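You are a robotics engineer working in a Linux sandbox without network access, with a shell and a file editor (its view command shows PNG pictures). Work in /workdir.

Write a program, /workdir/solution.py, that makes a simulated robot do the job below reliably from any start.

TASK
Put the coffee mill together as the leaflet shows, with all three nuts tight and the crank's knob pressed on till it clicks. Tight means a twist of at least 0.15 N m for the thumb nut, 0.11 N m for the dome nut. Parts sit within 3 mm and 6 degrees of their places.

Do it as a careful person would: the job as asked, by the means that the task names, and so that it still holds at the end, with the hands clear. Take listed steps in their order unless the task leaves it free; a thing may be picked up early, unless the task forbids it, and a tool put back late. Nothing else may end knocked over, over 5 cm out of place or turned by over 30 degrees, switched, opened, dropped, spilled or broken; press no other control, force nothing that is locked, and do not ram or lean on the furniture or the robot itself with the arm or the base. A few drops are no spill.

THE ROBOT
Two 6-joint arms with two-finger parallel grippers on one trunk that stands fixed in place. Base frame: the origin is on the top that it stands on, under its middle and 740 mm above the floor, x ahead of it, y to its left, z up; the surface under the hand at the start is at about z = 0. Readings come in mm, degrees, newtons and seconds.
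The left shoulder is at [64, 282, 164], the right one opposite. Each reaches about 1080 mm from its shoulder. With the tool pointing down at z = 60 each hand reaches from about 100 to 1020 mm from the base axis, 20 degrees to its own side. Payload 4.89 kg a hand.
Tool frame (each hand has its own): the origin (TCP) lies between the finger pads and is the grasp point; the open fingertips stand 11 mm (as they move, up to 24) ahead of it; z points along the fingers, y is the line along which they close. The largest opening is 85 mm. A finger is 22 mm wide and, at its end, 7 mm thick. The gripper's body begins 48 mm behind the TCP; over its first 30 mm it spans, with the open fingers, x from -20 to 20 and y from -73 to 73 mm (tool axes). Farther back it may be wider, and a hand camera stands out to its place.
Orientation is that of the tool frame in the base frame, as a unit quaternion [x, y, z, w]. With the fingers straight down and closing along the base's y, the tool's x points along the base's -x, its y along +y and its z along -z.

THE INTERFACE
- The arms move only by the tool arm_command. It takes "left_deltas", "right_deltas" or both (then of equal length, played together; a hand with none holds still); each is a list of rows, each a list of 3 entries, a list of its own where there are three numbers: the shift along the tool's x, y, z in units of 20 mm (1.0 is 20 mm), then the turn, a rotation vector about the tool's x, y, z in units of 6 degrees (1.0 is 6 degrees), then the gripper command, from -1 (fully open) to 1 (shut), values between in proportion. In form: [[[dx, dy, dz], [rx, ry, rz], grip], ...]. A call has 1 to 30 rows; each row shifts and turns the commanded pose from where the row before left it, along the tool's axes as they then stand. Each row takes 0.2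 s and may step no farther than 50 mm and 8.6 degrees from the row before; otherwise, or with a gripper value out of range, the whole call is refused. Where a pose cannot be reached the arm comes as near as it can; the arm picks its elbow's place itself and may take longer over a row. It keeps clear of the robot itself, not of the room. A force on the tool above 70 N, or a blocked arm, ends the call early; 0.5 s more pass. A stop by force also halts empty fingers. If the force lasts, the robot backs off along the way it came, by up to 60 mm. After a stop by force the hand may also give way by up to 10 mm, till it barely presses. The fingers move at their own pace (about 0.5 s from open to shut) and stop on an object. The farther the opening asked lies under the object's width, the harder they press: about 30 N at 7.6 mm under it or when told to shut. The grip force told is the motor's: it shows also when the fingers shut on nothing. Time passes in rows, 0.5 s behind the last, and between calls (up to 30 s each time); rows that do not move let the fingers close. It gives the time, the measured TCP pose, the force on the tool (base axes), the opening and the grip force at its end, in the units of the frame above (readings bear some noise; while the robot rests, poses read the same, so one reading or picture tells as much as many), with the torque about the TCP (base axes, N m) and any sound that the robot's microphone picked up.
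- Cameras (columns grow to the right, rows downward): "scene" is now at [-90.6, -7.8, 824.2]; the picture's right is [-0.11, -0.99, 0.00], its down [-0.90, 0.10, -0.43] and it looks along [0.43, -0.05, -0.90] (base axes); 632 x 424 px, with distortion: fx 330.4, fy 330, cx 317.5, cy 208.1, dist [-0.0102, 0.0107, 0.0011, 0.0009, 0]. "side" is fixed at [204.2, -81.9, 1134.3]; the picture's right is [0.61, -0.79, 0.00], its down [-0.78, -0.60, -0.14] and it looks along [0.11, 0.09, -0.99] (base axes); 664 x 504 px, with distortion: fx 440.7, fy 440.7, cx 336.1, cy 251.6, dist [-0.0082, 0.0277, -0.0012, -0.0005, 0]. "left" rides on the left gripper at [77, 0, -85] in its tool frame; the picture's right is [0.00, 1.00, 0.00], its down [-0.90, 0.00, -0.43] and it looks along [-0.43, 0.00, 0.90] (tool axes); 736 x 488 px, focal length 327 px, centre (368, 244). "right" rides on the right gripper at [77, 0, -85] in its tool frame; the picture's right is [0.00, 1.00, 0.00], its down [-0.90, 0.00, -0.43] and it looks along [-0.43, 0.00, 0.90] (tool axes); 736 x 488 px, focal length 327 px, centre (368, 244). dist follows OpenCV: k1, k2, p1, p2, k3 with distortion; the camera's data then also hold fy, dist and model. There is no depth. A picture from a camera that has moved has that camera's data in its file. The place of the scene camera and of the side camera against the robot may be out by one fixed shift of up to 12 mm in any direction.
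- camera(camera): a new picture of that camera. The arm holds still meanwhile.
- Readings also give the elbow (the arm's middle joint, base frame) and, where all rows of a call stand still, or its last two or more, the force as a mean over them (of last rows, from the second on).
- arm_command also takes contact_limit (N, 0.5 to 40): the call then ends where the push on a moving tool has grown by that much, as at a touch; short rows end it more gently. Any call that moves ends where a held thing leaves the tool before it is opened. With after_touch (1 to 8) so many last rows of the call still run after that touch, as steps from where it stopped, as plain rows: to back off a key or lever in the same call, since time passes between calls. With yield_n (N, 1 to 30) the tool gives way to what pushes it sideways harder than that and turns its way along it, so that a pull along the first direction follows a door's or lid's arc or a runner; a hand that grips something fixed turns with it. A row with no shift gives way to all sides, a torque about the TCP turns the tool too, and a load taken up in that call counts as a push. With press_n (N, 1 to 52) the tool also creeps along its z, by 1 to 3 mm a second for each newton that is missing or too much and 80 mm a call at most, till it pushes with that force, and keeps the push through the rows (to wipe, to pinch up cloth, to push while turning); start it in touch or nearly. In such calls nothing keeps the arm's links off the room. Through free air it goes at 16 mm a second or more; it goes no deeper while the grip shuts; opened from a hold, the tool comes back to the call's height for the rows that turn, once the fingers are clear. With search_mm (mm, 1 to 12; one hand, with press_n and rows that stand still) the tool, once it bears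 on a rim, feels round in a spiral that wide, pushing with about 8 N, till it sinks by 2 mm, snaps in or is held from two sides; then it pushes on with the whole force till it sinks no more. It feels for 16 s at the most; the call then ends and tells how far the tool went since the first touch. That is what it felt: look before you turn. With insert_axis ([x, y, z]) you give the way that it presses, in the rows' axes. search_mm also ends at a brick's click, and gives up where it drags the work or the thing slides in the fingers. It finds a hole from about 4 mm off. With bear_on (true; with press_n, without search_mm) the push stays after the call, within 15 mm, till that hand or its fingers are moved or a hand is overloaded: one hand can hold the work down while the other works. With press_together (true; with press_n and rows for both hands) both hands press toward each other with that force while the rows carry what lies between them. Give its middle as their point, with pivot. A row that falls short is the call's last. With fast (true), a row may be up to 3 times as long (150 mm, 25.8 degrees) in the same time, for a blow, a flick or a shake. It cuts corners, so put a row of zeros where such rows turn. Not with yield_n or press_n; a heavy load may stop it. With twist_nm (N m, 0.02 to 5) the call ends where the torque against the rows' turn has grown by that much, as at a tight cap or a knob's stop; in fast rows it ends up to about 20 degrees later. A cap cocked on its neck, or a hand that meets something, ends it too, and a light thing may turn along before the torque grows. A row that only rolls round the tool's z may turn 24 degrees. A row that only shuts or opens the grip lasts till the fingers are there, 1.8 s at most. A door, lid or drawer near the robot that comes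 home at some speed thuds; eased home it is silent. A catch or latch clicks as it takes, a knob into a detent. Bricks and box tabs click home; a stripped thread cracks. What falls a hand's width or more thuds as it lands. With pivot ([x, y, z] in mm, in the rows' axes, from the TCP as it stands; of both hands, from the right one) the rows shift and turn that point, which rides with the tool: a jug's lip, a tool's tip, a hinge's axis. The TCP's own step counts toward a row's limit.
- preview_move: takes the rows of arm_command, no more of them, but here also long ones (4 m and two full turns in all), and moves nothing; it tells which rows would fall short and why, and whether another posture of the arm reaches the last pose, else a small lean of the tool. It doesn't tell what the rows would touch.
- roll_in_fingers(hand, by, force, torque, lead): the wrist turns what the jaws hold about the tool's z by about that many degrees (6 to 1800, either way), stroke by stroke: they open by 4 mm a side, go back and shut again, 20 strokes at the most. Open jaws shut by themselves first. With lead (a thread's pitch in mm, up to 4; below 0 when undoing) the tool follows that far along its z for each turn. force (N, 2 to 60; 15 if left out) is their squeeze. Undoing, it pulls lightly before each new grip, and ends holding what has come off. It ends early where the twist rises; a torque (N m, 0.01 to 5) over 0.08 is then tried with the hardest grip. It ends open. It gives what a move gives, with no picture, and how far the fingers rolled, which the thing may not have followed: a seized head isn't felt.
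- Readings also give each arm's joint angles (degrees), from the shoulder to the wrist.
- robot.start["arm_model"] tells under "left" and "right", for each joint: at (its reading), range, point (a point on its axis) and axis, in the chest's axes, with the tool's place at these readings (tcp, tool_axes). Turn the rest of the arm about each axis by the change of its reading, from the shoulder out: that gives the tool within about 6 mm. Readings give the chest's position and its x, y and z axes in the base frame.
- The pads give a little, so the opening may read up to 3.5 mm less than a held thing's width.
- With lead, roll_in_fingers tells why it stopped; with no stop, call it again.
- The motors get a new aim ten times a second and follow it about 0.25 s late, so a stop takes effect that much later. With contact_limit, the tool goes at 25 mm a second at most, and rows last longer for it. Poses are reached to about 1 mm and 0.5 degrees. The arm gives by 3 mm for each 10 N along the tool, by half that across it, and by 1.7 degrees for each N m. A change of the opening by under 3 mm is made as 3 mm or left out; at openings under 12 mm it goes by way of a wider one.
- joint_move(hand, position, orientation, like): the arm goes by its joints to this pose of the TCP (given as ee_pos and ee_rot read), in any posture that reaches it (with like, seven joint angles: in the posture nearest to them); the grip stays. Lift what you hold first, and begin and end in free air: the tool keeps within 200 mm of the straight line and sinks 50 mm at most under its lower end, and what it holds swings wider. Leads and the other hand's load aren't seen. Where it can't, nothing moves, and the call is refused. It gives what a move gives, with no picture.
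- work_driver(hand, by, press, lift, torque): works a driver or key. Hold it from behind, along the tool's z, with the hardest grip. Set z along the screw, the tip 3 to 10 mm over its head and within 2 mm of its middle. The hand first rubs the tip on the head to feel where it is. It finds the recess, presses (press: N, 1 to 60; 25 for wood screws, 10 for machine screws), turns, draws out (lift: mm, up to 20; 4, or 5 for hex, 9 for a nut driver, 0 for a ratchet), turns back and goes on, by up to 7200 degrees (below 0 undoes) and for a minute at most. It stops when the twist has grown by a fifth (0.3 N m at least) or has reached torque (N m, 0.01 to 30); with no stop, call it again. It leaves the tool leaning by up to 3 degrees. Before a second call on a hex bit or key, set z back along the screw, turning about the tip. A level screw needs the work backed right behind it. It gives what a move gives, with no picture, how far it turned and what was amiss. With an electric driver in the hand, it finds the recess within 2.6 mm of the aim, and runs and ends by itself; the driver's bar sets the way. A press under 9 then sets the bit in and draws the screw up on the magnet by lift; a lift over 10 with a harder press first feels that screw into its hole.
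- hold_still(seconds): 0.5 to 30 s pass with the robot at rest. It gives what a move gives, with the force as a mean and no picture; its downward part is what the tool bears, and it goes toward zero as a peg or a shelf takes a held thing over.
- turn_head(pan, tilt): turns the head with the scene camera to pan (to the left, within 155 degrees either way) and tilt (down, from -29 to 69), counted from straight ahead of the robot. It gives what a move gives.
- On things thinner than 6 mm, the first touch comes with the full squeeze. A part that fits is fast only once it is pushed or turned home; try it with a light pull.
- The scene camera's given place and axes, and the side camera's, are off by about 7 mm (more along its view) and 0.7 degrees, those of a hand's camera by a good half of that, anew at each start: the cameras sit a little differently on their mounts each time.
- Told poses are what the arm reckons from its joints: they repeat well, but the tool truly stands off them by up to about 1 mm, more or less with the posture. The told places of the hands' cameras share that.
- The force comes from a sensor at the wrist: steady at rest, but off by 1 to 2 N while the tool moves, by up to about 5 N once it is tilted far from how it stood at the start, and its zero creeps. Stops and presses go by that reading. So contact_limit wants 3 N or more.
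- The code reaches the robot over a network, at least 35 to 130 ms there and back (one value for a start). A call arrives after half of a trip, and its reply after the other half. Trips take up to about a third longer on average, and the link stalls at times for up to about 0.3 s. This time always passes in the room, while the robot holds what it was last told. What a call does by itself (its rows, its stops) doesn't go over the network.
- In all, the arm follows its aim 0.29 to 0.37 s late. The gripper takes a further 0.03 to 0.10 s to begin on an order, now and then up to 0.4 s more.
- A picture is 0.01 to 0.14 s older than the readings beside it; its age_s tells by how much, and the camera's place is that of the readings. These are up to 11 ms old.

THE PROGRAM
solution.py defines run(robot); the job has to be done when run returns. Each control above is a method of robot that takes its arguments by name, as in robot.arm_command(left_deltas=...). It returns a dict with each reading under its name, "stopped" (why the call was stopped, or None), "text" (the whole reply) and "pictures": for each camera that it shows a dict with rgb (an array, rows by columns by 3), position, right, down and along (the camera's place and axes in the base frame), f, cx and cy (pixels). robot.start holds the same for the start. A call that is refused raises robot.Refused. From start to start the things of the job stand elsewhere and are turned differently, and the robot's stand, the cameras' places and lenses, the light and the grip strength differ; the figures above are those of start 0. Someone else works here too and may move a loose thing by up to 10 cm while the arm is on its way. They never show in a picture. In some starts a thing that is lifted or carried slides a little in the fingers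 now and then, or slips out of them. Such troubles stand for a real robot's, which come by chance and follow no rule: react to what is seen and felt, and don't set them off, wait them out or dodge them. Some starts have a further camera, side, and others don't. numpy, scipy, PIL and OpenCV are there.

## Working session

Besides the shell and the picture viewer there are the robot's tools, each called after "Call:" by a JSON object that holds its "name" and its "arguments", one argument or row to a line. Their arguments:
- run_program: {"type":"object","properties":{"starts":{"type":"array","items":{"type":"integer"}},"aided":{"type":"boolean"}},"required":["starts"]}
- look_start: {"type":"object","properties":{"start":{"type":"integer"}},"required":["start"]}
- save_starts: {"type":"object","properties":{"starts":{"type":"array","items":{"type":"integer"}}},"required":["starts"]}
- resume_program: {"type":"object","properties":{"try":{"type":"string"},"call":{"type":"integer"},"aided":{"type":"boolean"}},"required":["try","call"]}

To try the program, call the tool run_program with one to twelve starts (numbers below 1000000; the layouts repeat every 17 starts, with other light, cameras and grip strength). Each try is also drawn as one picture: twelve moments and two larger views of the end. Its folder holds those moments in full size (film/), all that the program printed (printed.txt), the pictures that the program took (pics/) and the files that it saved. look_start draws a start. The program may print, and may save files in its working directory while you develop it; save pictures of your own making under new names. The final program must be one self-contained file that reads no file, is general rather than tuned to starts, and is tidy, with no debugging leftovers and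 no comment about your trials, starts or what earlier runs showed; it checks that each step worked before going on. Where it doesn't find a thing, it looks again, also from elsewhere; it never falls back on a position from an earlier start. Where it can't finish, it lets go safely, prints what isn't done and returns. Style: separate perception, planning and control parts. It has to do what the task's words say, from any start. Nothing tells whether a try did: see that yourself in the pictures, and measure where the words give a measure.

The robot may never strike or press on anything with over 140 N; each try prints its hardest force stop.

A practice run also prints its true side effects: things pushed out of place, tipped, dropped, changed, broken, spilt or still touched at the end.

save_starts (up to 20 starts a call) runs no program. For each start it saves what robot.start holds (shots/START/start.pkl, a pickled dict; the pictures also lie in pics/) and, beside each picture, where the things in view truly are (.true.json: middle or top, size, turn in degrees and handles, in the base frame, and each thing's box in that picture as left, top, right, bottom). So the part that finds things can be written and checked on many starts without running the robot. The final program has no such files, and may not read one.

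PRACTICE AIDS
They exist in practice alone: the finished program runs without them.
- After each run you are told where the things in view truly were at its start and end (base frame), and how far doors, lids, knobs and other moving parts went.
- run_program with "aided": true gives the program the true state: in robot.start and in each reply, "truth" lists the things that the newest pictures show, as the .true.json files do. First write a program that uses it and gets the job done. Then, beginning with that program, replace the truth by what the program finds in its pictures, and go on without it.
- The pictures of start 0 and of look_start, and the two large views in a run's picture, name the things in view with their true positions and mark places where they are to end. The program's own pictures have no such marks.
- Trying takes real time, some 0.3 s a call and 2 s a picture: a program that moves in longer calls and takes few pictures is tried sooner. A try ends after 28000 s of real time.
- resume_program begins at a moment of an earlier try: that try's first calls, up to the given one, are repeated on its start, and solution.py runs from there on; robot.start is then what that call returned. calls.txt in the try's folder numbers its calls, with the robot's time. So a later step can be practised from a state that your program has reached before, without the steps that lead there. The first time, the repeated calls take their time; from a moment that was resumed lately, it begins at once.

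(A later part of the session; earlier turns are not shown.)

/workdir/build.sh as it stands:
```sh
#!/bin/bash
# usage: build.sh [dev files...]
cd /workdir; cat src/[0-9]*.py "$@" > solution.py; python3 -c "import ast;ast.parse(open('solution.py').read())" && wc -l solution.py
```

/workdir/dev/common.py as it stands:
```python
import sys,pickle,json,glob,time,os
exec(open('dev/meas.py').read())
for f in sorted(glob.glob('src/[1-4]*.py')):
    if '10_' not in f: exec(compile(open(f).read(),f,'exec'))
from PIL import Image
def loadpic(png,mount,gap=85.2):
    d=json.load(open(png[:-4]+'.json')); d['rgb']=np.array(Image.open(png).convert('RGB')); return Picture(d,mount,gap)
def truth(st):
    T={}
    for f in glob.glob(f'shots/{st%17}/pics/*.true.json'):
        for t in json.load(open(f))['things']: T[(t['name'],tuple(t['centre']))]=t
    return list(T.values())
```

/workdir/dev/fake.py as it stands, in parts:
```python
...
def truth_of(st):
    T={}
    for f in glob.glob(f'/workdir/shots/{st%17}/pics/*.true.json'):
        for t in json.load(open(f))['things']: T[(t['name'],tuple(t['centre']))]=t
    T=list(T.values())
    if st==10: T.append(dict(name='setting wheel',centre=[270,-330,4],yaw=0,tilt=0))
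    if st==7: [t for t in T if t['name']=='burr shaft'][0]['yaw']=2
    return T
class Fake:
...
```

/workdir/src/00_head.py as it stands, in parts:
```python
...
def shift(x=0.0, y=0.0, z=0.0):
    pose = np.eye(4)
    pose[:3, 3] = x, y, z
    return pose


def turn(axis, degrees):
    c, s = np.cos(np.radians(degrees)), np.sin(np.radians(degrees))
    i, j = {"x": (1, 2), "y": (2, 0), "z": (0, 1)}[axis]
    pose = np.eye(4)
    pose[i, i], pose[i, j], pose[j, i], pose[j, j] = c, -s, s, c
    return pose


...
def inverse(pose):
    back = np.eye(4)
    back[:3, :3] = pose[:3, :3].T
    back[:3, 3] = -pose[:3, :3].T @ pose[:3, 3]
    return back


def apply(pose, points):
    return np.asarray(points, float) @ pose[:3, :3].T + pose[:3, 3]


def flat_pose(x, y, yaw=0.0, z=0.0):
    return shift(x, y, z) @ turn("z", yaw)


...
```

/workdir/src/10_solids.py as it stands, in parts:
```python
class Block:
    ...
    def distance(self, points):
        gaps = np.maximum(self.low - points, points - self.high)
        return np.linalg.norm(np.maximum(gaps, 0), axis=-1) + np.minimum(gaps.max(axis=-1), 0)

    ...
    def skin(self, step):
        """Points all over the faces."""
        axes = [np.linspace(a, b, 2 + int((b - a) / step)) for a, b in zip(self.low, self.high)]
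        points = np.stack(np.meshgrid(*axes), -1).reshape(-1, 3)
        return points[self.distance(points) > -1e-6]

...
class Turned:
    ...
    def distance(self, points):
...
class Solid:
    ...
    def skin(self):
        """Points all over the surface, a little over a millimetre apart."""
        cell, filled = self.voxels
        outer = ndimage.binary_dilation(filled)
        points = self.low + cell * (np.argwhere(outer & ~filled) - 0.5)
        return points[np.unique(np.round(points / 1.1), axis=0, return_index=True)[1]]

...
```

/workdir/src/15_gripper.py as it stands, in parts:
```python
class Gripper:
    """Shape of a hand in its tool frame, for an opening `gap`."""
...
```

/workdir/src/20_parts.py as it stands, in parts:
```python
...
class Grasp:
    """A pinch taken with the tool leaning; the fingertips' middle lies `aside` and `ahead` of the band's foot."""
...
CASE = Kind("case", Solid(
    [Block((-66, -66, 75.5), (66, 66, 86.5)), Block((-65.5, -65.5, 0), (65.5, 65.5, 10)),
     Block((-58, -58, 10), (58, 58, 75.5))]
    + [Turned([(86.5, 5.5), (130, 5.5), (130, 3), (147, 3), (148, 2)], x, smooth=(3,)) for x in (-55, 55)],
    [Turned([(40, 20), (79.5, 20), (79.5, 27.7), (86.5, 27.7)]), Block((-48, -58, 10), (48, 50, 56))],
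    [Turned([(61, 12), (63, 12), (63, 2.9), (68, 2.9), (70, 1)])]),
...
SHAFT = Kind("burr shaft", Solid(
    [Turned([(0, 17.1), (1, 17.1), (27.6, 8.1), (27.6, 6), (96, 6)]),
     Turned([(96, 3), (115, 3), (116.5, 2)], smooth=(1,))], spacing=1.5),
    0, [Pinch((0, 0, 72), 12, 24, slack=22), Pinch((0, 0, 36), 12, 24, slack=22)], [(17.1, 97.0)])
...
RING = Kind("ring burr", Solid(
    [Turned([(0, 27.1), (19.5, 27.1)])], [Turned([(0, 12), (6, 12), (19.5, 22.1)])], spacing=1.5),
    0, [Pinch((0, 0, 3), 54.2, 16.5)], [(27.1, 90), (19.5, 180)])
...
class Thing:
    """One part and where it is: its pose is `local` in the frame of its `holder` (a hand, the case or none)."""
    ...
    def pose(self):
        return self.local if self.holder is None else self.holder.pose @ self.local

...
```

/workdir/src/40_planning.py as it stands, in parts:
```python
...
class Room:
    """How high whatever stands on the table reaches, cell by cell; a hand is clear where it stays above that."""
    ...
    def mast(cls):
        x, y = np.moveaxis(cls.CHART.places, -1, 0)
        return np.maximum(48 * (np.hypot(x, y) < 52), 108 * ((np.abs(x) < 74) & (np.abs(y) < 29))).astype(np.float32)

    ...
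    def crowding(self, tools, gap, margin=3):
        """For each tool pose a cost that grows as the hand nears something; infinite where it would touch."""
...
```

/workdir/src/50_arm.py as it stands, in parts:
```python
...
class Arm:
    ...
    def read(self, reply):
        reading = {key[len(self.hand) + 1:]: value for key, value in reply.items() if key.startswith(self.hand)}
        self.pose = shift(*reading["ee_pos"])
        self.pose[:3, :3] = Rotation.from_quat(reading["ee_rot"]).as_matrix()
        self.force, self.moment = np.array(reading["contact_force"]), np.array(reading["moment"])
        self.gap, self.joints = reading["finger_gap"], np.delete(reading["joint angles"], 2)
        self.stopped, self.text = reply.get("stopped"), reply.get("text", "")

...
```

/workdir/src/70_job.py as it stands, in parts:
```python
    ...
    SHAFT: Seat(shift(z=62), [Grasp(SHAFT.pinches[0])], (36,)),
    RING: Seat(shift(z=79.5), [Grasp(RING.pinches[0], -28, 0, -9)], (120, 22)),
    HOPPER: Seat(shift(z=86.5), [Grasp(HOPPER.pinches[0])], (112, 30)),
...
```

```bash
cd /workdir; cat > /tmp/t1.py <<'E'
exec(open('dev/common.py').read())
case=Thing(CASE,flat_pose(300,0,10)); sh=Thing(SHAFT,case.pose@shift(z=62))
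room=Room(Room.mast(),[case,sh],610)
for lean in (-34,-30,-28,-25,-22,22,25,28,30,34):
  for ahead in (-8,-10,-12):
    for aside in (0,):
        g=Grasp(RING.pinches[0],lean,aside,ahead)
        out=[]
        for sp in (0,45,90):
            T=case.pose@shift(z=79.5)@turn('z',sp)@g.tool
            pts=apply(T,Gripper.skin(round(g.opening)))
            dc=CASE.solid.distance(apply(inverse(case.pose),pts)).min(); ds=SHAFT.solid.distance(apply(inverse(sh.pose),pts)).min()
            out.append(f'{dc:.1f}/{ds:.1f}/{room.crowding([T],g.opening,2)[0]:.1f}')
        print(lean,ahead,aside,round(g.touch,1),g.middle.round(1) if g.middle is not None else None,out)
E
python3 /tmp/t1.py
```

```text
-34 -8 0 6.6 [ 7.2  0.  17.6] ['0.2/20.3/inf', '-4.6/20.3/inf', '0.2/20.3/inf']
-34 -10 0 3.8 [ 8.   0.  18.4] ['0.6/21.4/inf', '-4.4/21.4/inf', '1.8/21.4/1.3']
-34 -12 0 1.6 [ 8.6  0.  19.4] ['0.7/22.6/inf', '-4.6/22.6/inf', '3.5/22.6/1.3']
-30 -8 0 7.2 [ 6.5  0.  16.8] ['0.6/15.1/inf', '-4.2/15.1/inf', '1.3/15.1/1.5']
-30 -10 0 5.0 [ 7.1  0.  17.9] ['0.8/16.2/inf', '-5.0/16.2/inf', '2.2/16.2/1.4']
-30 -12 0 2.8 [ 7.7  0.  18.9] ['1.3/17.5/inf', '-5.0/17.5/inf', '2.7/17.5/1.4']
-28 -8 0 7.7 [ 6.   0.  16.9] ['0.8/12.5/inf', '-5.3/12.5/inf', '1.7/12.5/inf']
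-28 -10 0 5.5 [ 6.5  0.  17.9] ['0.6/13.7/inf', '-3.6/13.7/inf', '1.9/13.7/1.5']
-28 -12 0 3.3 [ 7.1  0.  18.9] ['0.6/15.0/inf', '-4.5/15.0/inf', '2.3/15.0/1.4']
-25 -8 0 7.7 [ 5.4  0.  16.6] ['2.1/8.7/0.4', '-2.9/8.7/inf', '1.3/8.7/inf']
-25 -10 0 5.5 [ 5.9  0.  17.5] ['2.2/10.1/0.4', '-2.2/10.1/inf', '1.6/10.1/inf']
-25 -12 0 3.3 [ 6.4  0.  18.5] ['1.6/11.6/inf', '-2.3/11.6/inf', '1.8/11.6/1.5']
-22 -8 0 7.7 [ 4.8  0.  16.3] ['3.4/5.3/0.5', '-2.4/5.3/inf', '-0.4/5.3/inf']
-22 -10 0 6.0 [ 5.1  0.  17.5] ['5.0/7.0/0.4', '-2.8/7.0/inf', '0.3/7.0/inf']
-22 -12 0 3.8 [ 5.5  0.  18.5] ['4.9/8.7/0.2', '-2.1/8.7/inf', '1.1/8.7/inf']
22 -8 0 7.7 [-4.8  0.  16.3] ['3.4/5.3/0.5', '-2.4/5.3/inf', '-0.4/5.3/inf']
22 -10 0 6.0 [-5.1  0.  17.5] ['5.0/7.0/0.4', '-2.8/7.0/inf', '0.3/7.0/inf']
22 -12 0 3.8 [-5.5  0.  18.5] ['4.9/8.7/0.2', '-2.1/8.7/inf', '1.1/8.7/inf']
25 -8 0 7.7 [-5.4  0.  16.6] ['2.1/8.7/0.4', '-2.9/8.7/inf', '1.3/8.7/inf']
25 -10 0 5.5 [-5.9  0.  17.5] ['2.2/10.1/0.4', '-2.2/10.1/inf', '1.6/10.1/inf']
25 -12 0 3.3 [-6.4  0.  18.5] ['1.6/11.6/inf', '-2.3/11.6/inf', '1.8/11.6/1.5']
28 -8 0 7.7 [-6.   0.  16.9] ['0.8/12.5/inf', '-5.3/12.5/inf', '1.7/12.5/inf']
28 -10 0 5.5 [-6.5  0.  17.9] ['0.6/13.7/inf', '-3.6/13.7/inf', '1.9/13.7/1.4']
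28 -12 0 3.3 [-7.1  0.  18.9] ['0.6/15.0/inf', '-4.5/15.0/inf', '2.3/15.0/1.4']
30 -8 0 7.2 [-6.5  0.  16.8] ['0.6/15.1/inf', '-4.2/15.1/inf', '1.3/15.1/1.5']
30 -10 0 5.0 [-7.1  0.  17.9] ['0.8/16.2/inf', '-5.0/16.2/inf', '2.2/16.2/1.4']
30 -12 0 2.8 [-7.7  0.  18.9] ['1.3/17.5/inf', '-5.0/17.5/inf', '2.7/17.5/1.3']
34 -8 0 6.6 [-7.2  0.  17.6] ['0.2/20.3/inf', '-4.6/20.3/inf', '0.2/20.3/inf']
34 -10 0 3.8 [-8.   0.  18.4] ['0.6/21.4/inf', '-4.4/21.4/inf', '1.8/21.4/1.3']
34 -12 0 1.6 [-8.6  0.  19.4] ['0.7/22.6/inf', '-4.6/22.6/inf', '3.5/22.6/1.2']
```

```bash
cd /workdir; cat > /tmp/t1.py <<'E'
exec(open('dev/common.py').read())
case=Thing(CASE,flat_pose(300,0,10)); sh=Thing(SHAFT,case.pose@shift(z=62))
room=Room(Room.mast(),[case,sh],610)
for lean in (20,22,23,24,28,32):
  for ahead in (-8,-9):
        g=Grasp(RING.pinches[0],lean,0,ahead)
        out=[]
        for sp in (0,10,20,30,70,80,90):
            T=case.pose@shift(z=79.5)@turn('z',sp)@g.tool
            pts=apply(T,Gripper.skin(62)); loc=apply(inverse(case.pose),pts)
            up=loc[:,2]>100
            dc=CASE.solid.distance(loc[up]).min(); ds=SHAFT.solid.distance(apply(inverse(sh.pose),pts)).min()
            out.append(f'{dc:.1f}')
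        print(lean,ahead,round(g.touch,1),'low',loc[:,2].min().round(1),'shaft',ds.round(1),out)
E
python3 /tmp/t1.py
```

```text
20 -8 8.2 low 87.9 shaft 3.6 ['7.8', '6.4', '3.9', '0.6', '-1.7', '-2.2', '-1.8']
20 -9 7.2 low 88.8 shaft 4.5 ['7.5', '6.2', '3.8', '0.8', '-1.7', '-2.0', '-1.5']
22 -8 7.7 low 87.4 shaft 5.3 ['5.7', '4.2', '1.7', '-0.8', '-2.1', '-2.7', '0.2']
22 -9 6.6 low 88.3 shaft 6.1 ['5.3', '3.8', '1.4', '-0.9', '-2.1', '-2.9', '0.5']
23 -8 7.7 low 87.1 shaft 6.4 ['4.5', '3.1', '0.7', '-0.9', '-2.2', '-2.3', '1.2']
23 -9 6.6 low 88.1 shaft 7.1 ['4.4', '2.7', '0.3', '-0.8', '-2.2', '-1.9', '1.6']
24 -8 7.7 low 86.9 shaft 7.5 ['3.2', '1.9', '-0.4', '-0.5', '-2.1', '-2.0', '2.1']
24 -9 6.6 low 87.8 shaft 8.2 ['3.4', '1.6', '-0.7', '-0.2', '-2.0', '-2.1', '2.7']
28 -8 7.7 low 85.9 shaft 12.5 ['0.8', '-1.9', '-1.1', '-1.0', '-1.8', '-2.9', '4.3']
28 -9 6.6 low 86.8 shaft 13.1 ['0.7', '-2.3', '-0.7', '-1.3', '-1.8', '-2.6', '4.7']
32 -8 7.2 low 84.9 shaft 17.7 ['1.3', '-1.5', '-2.0', '-2.0', '-2.1', '0.4', '5.9']
32 -9 6.0 low 85.8 shaft 18.2 ['1.5', '-0.8', '-1.9', '-2.0', '-2.0', '0.7', '6.3']
```

```bash
cd /workdir; sed -i 's/RING: Seat(shift(z=79.5), \[Grasp(RING.pinches\[0\], -28, 0, -9)\]/RING: Seat(shift(z=79.5), [Grasp(RING.pinches[0], lean, 0, -9) for lean in (21, -21)]/' src/70_job.py
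sed -i 's/^    return T$/    if st==15: print([k for k in NAMES if k not in [t["name"] for t in T]])\n    return T/' dev/fake.py
sed -i 's/shop.things=from_truth(robot.start\[.truth.\])/shop.things=from_truth(robot.start["truth"]); shop.depth=max(610,max(t.pose[0,3] for t in shop.things)+75)/' dev/exp4.py
./build.sh dev/hooks.py dev/exp4.py; timeout 500 python3 dev/fake.py 3 16 15 2 9; grep -E "====|PLAN|Error|Failed" /tmp/fk/log.txt | cut -c1-150 | head -70
```

```text
1429 solution.py
3 StepFailed('no hand can bring the drawer to its place')
   cpu 25
16 StepFailed('no hand can bring the drawer to its place')
   cpu 63
['crank knob']
15 StepFailed('no hand can bring the ring burr to its place')
   cpu 8
2 StepFailed('no hand can bring the ring burr to its place')
   cpu 8
9 StepFailed('no hand can bring the ring burr to its place')
   cpu 10
=========== 3
[16 36s] PLAN drawer 2 1 None 0.1s
[16 36s] PLAN drawer 1346 150 right cost 1.9 lean 0 touch 23.5 yaw -2>60 to (225 -97 0) 9.1s
[25 51s] PLAN drawer 2 1 None 0.1s
[25 51s] PLAN drawer 1346 150 right cost 1.1 lean 0 touch 23.5 yaw 60>60 to (225 -97 0) 1.9s
[33 63s] PLAN drawer 2 1 None 0.0s
[33 63s] PLAN drawer 1346 150 right cost 1.1 lean 0 touch 23.5 yaw 60>60 to (225 -97 0) 1.9s
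StepFailed: no hand can bring the drawer to its place
=========== 16
[16 37s] PLAN bridge 774 150 right cost 4.3 lean 12 touch 5.5 yaw -98>-60 to (430 140 0) 4.3s
[25 53s] PLAN case 164 1 right cost 1.8 lean 0 touch 14.0 yaw -96>105 to (340 -20 0) 0.1s
[35 73s] PLAN drawer 2 1 None 0.2s
[35 73s] PLAN drawer 1346 150 left cost 2.8 lean -12 touch 23.5 yaw 14>30 to (355 363 0) 46.3s
[45 92s] PLAN drawer 2 1 None 0.0s
[45 92s] PLAN drawer 1346 150 left cost 1.2 lean 0 touch 23.5 yaw 30>30 to (355 363 0) 1.5s
[53 104s] PLAN drawer 2 1 None 0.0s
[53 104s] PLAN drawer 1346 150 left cost 1.1 lean 0 touch 23.5 yaw 30>30 to (355 363 0) 1.6s
StepFailed: no hand can bring the drawer to its place
=========== 15
[16 37s] PLAN case 164 1 right cost 1.1 lean 0 touch 14.0 yaw -94>-45 to (380 -40 0) 0.1s
[25 53s] PLAN drawer 2 1 right cost 4.7 lean 12 touch 23.5 yaw -1>45 to (284 -136 13) 0.1s
[41 81s] PLAN burr shaft 1 24 right cost 0.8 lean 0.0 touch 24.0 yaw 155>105 to (380 -40 62) 0.3s
[53 102s] PLAN ring burr 2 24 None 0.2s
[53 102s] PLAN ring burr 175 192 right cost 1.5 lean 0 touch 16.5 yaw 119>105 to (270 60 0) 0.5s
[62 115s] PLAN ring burr 2 24 None 0.2s
[62 115s] PLAN ring burr 175 192 right cost 1.0 lean 0 touch 16.5 yaw 105>105 to (270 60 0) 0.5s
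[70 127s] PLAN ring burr 2 24 None 0.2s
[70 127s] PLAN ring burr 175 192 right cost 1.0 lean 0 touch 16.5 yaw 105>105 to (270 60 0) 0.5s
StepFailed: no hand can bring the ring burr to its place
=========== 2
[16 36s] PLAN case 164 1 right cost 1.0 lean 0 touch 14.0 yaw -1>45 to (360 -20 0) 0.1s
[25 52s] PLAN drawer 2 1 right cost 3.4 lean 12 touch 23.5 yaw -1>135 to (456 -116 13) 0.1s
[41 81s] PLAN burr shaft 1 24 right cost 0.6 lean 0.0 touch 24.0 yaw 165>165 to (360 -20 62) 0.2s
[53 99s] PLAN ring burr 2 24 None 0.2s
[53 99s] PLAN ring burr 175 192 right cost 2.0 lean 0 touch 16.5 yaw 74>90 to (430 -160 0) 1.0s
[62 115s] PLAN ring burr 2 24 None 0.2s
[62 115s] PLAN ring burr 175 192 right cost 1.1 lean 0 touch 16.5 yaw 90>90 to (430 -160 0) 0.5s
[70 127s] PLAN ring burr 2 24 None 0.2s
[70 127s] PLAN ring burr 175 192 right cost 1.1 lean 0 touch 16.5 yaw 90>90 to (430 -160 0) 0.5s
StepFailed: no hand can bring the ring burr to its place
=========== 9
[16 35s] PLAN case 164 1 right cost 1.9 lean 0 touch 14.0 yaw 90>-60 to (320 -60 0) 0.1s
[25 56s] PLAN drawer 2 1 right cost 1.5 lean 12 touch 23.5 yaw 5>30 to (202 -128 13) 0.2s
[41 84s] PLAN burr shaft 1 24 right cost 0.6 lean 0.0 touch 24.0 yaw 46>15 to (320 -60 62) 0.2s
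[53 102s] PLAN ring burr 2 24 None 0.2s
[53 102s] PLAN ring burr 175 192 right cost 1.7 lean -12 touch 16.5 yaw 52>45 to (290 -240 0) 1.1s
[62 116s] PLAN ring burr 2 24 None 0.2s
[62 116s] PLAN ring burr 175 192 right cost 1.4 lean -12 touch 16.5 yaw 45>45 to (290 -240 0) 1.1s
[70 127s] PLAN ring burr 2 24 None 0.2s
[70 127s] PLAN ring burr 175 192 right cost 1.4 lean -12 touch 16.5 yaw 45>45 to (290 -240 0) 1.1s
StepFailed: no hand can bring the ring burr to its place
```

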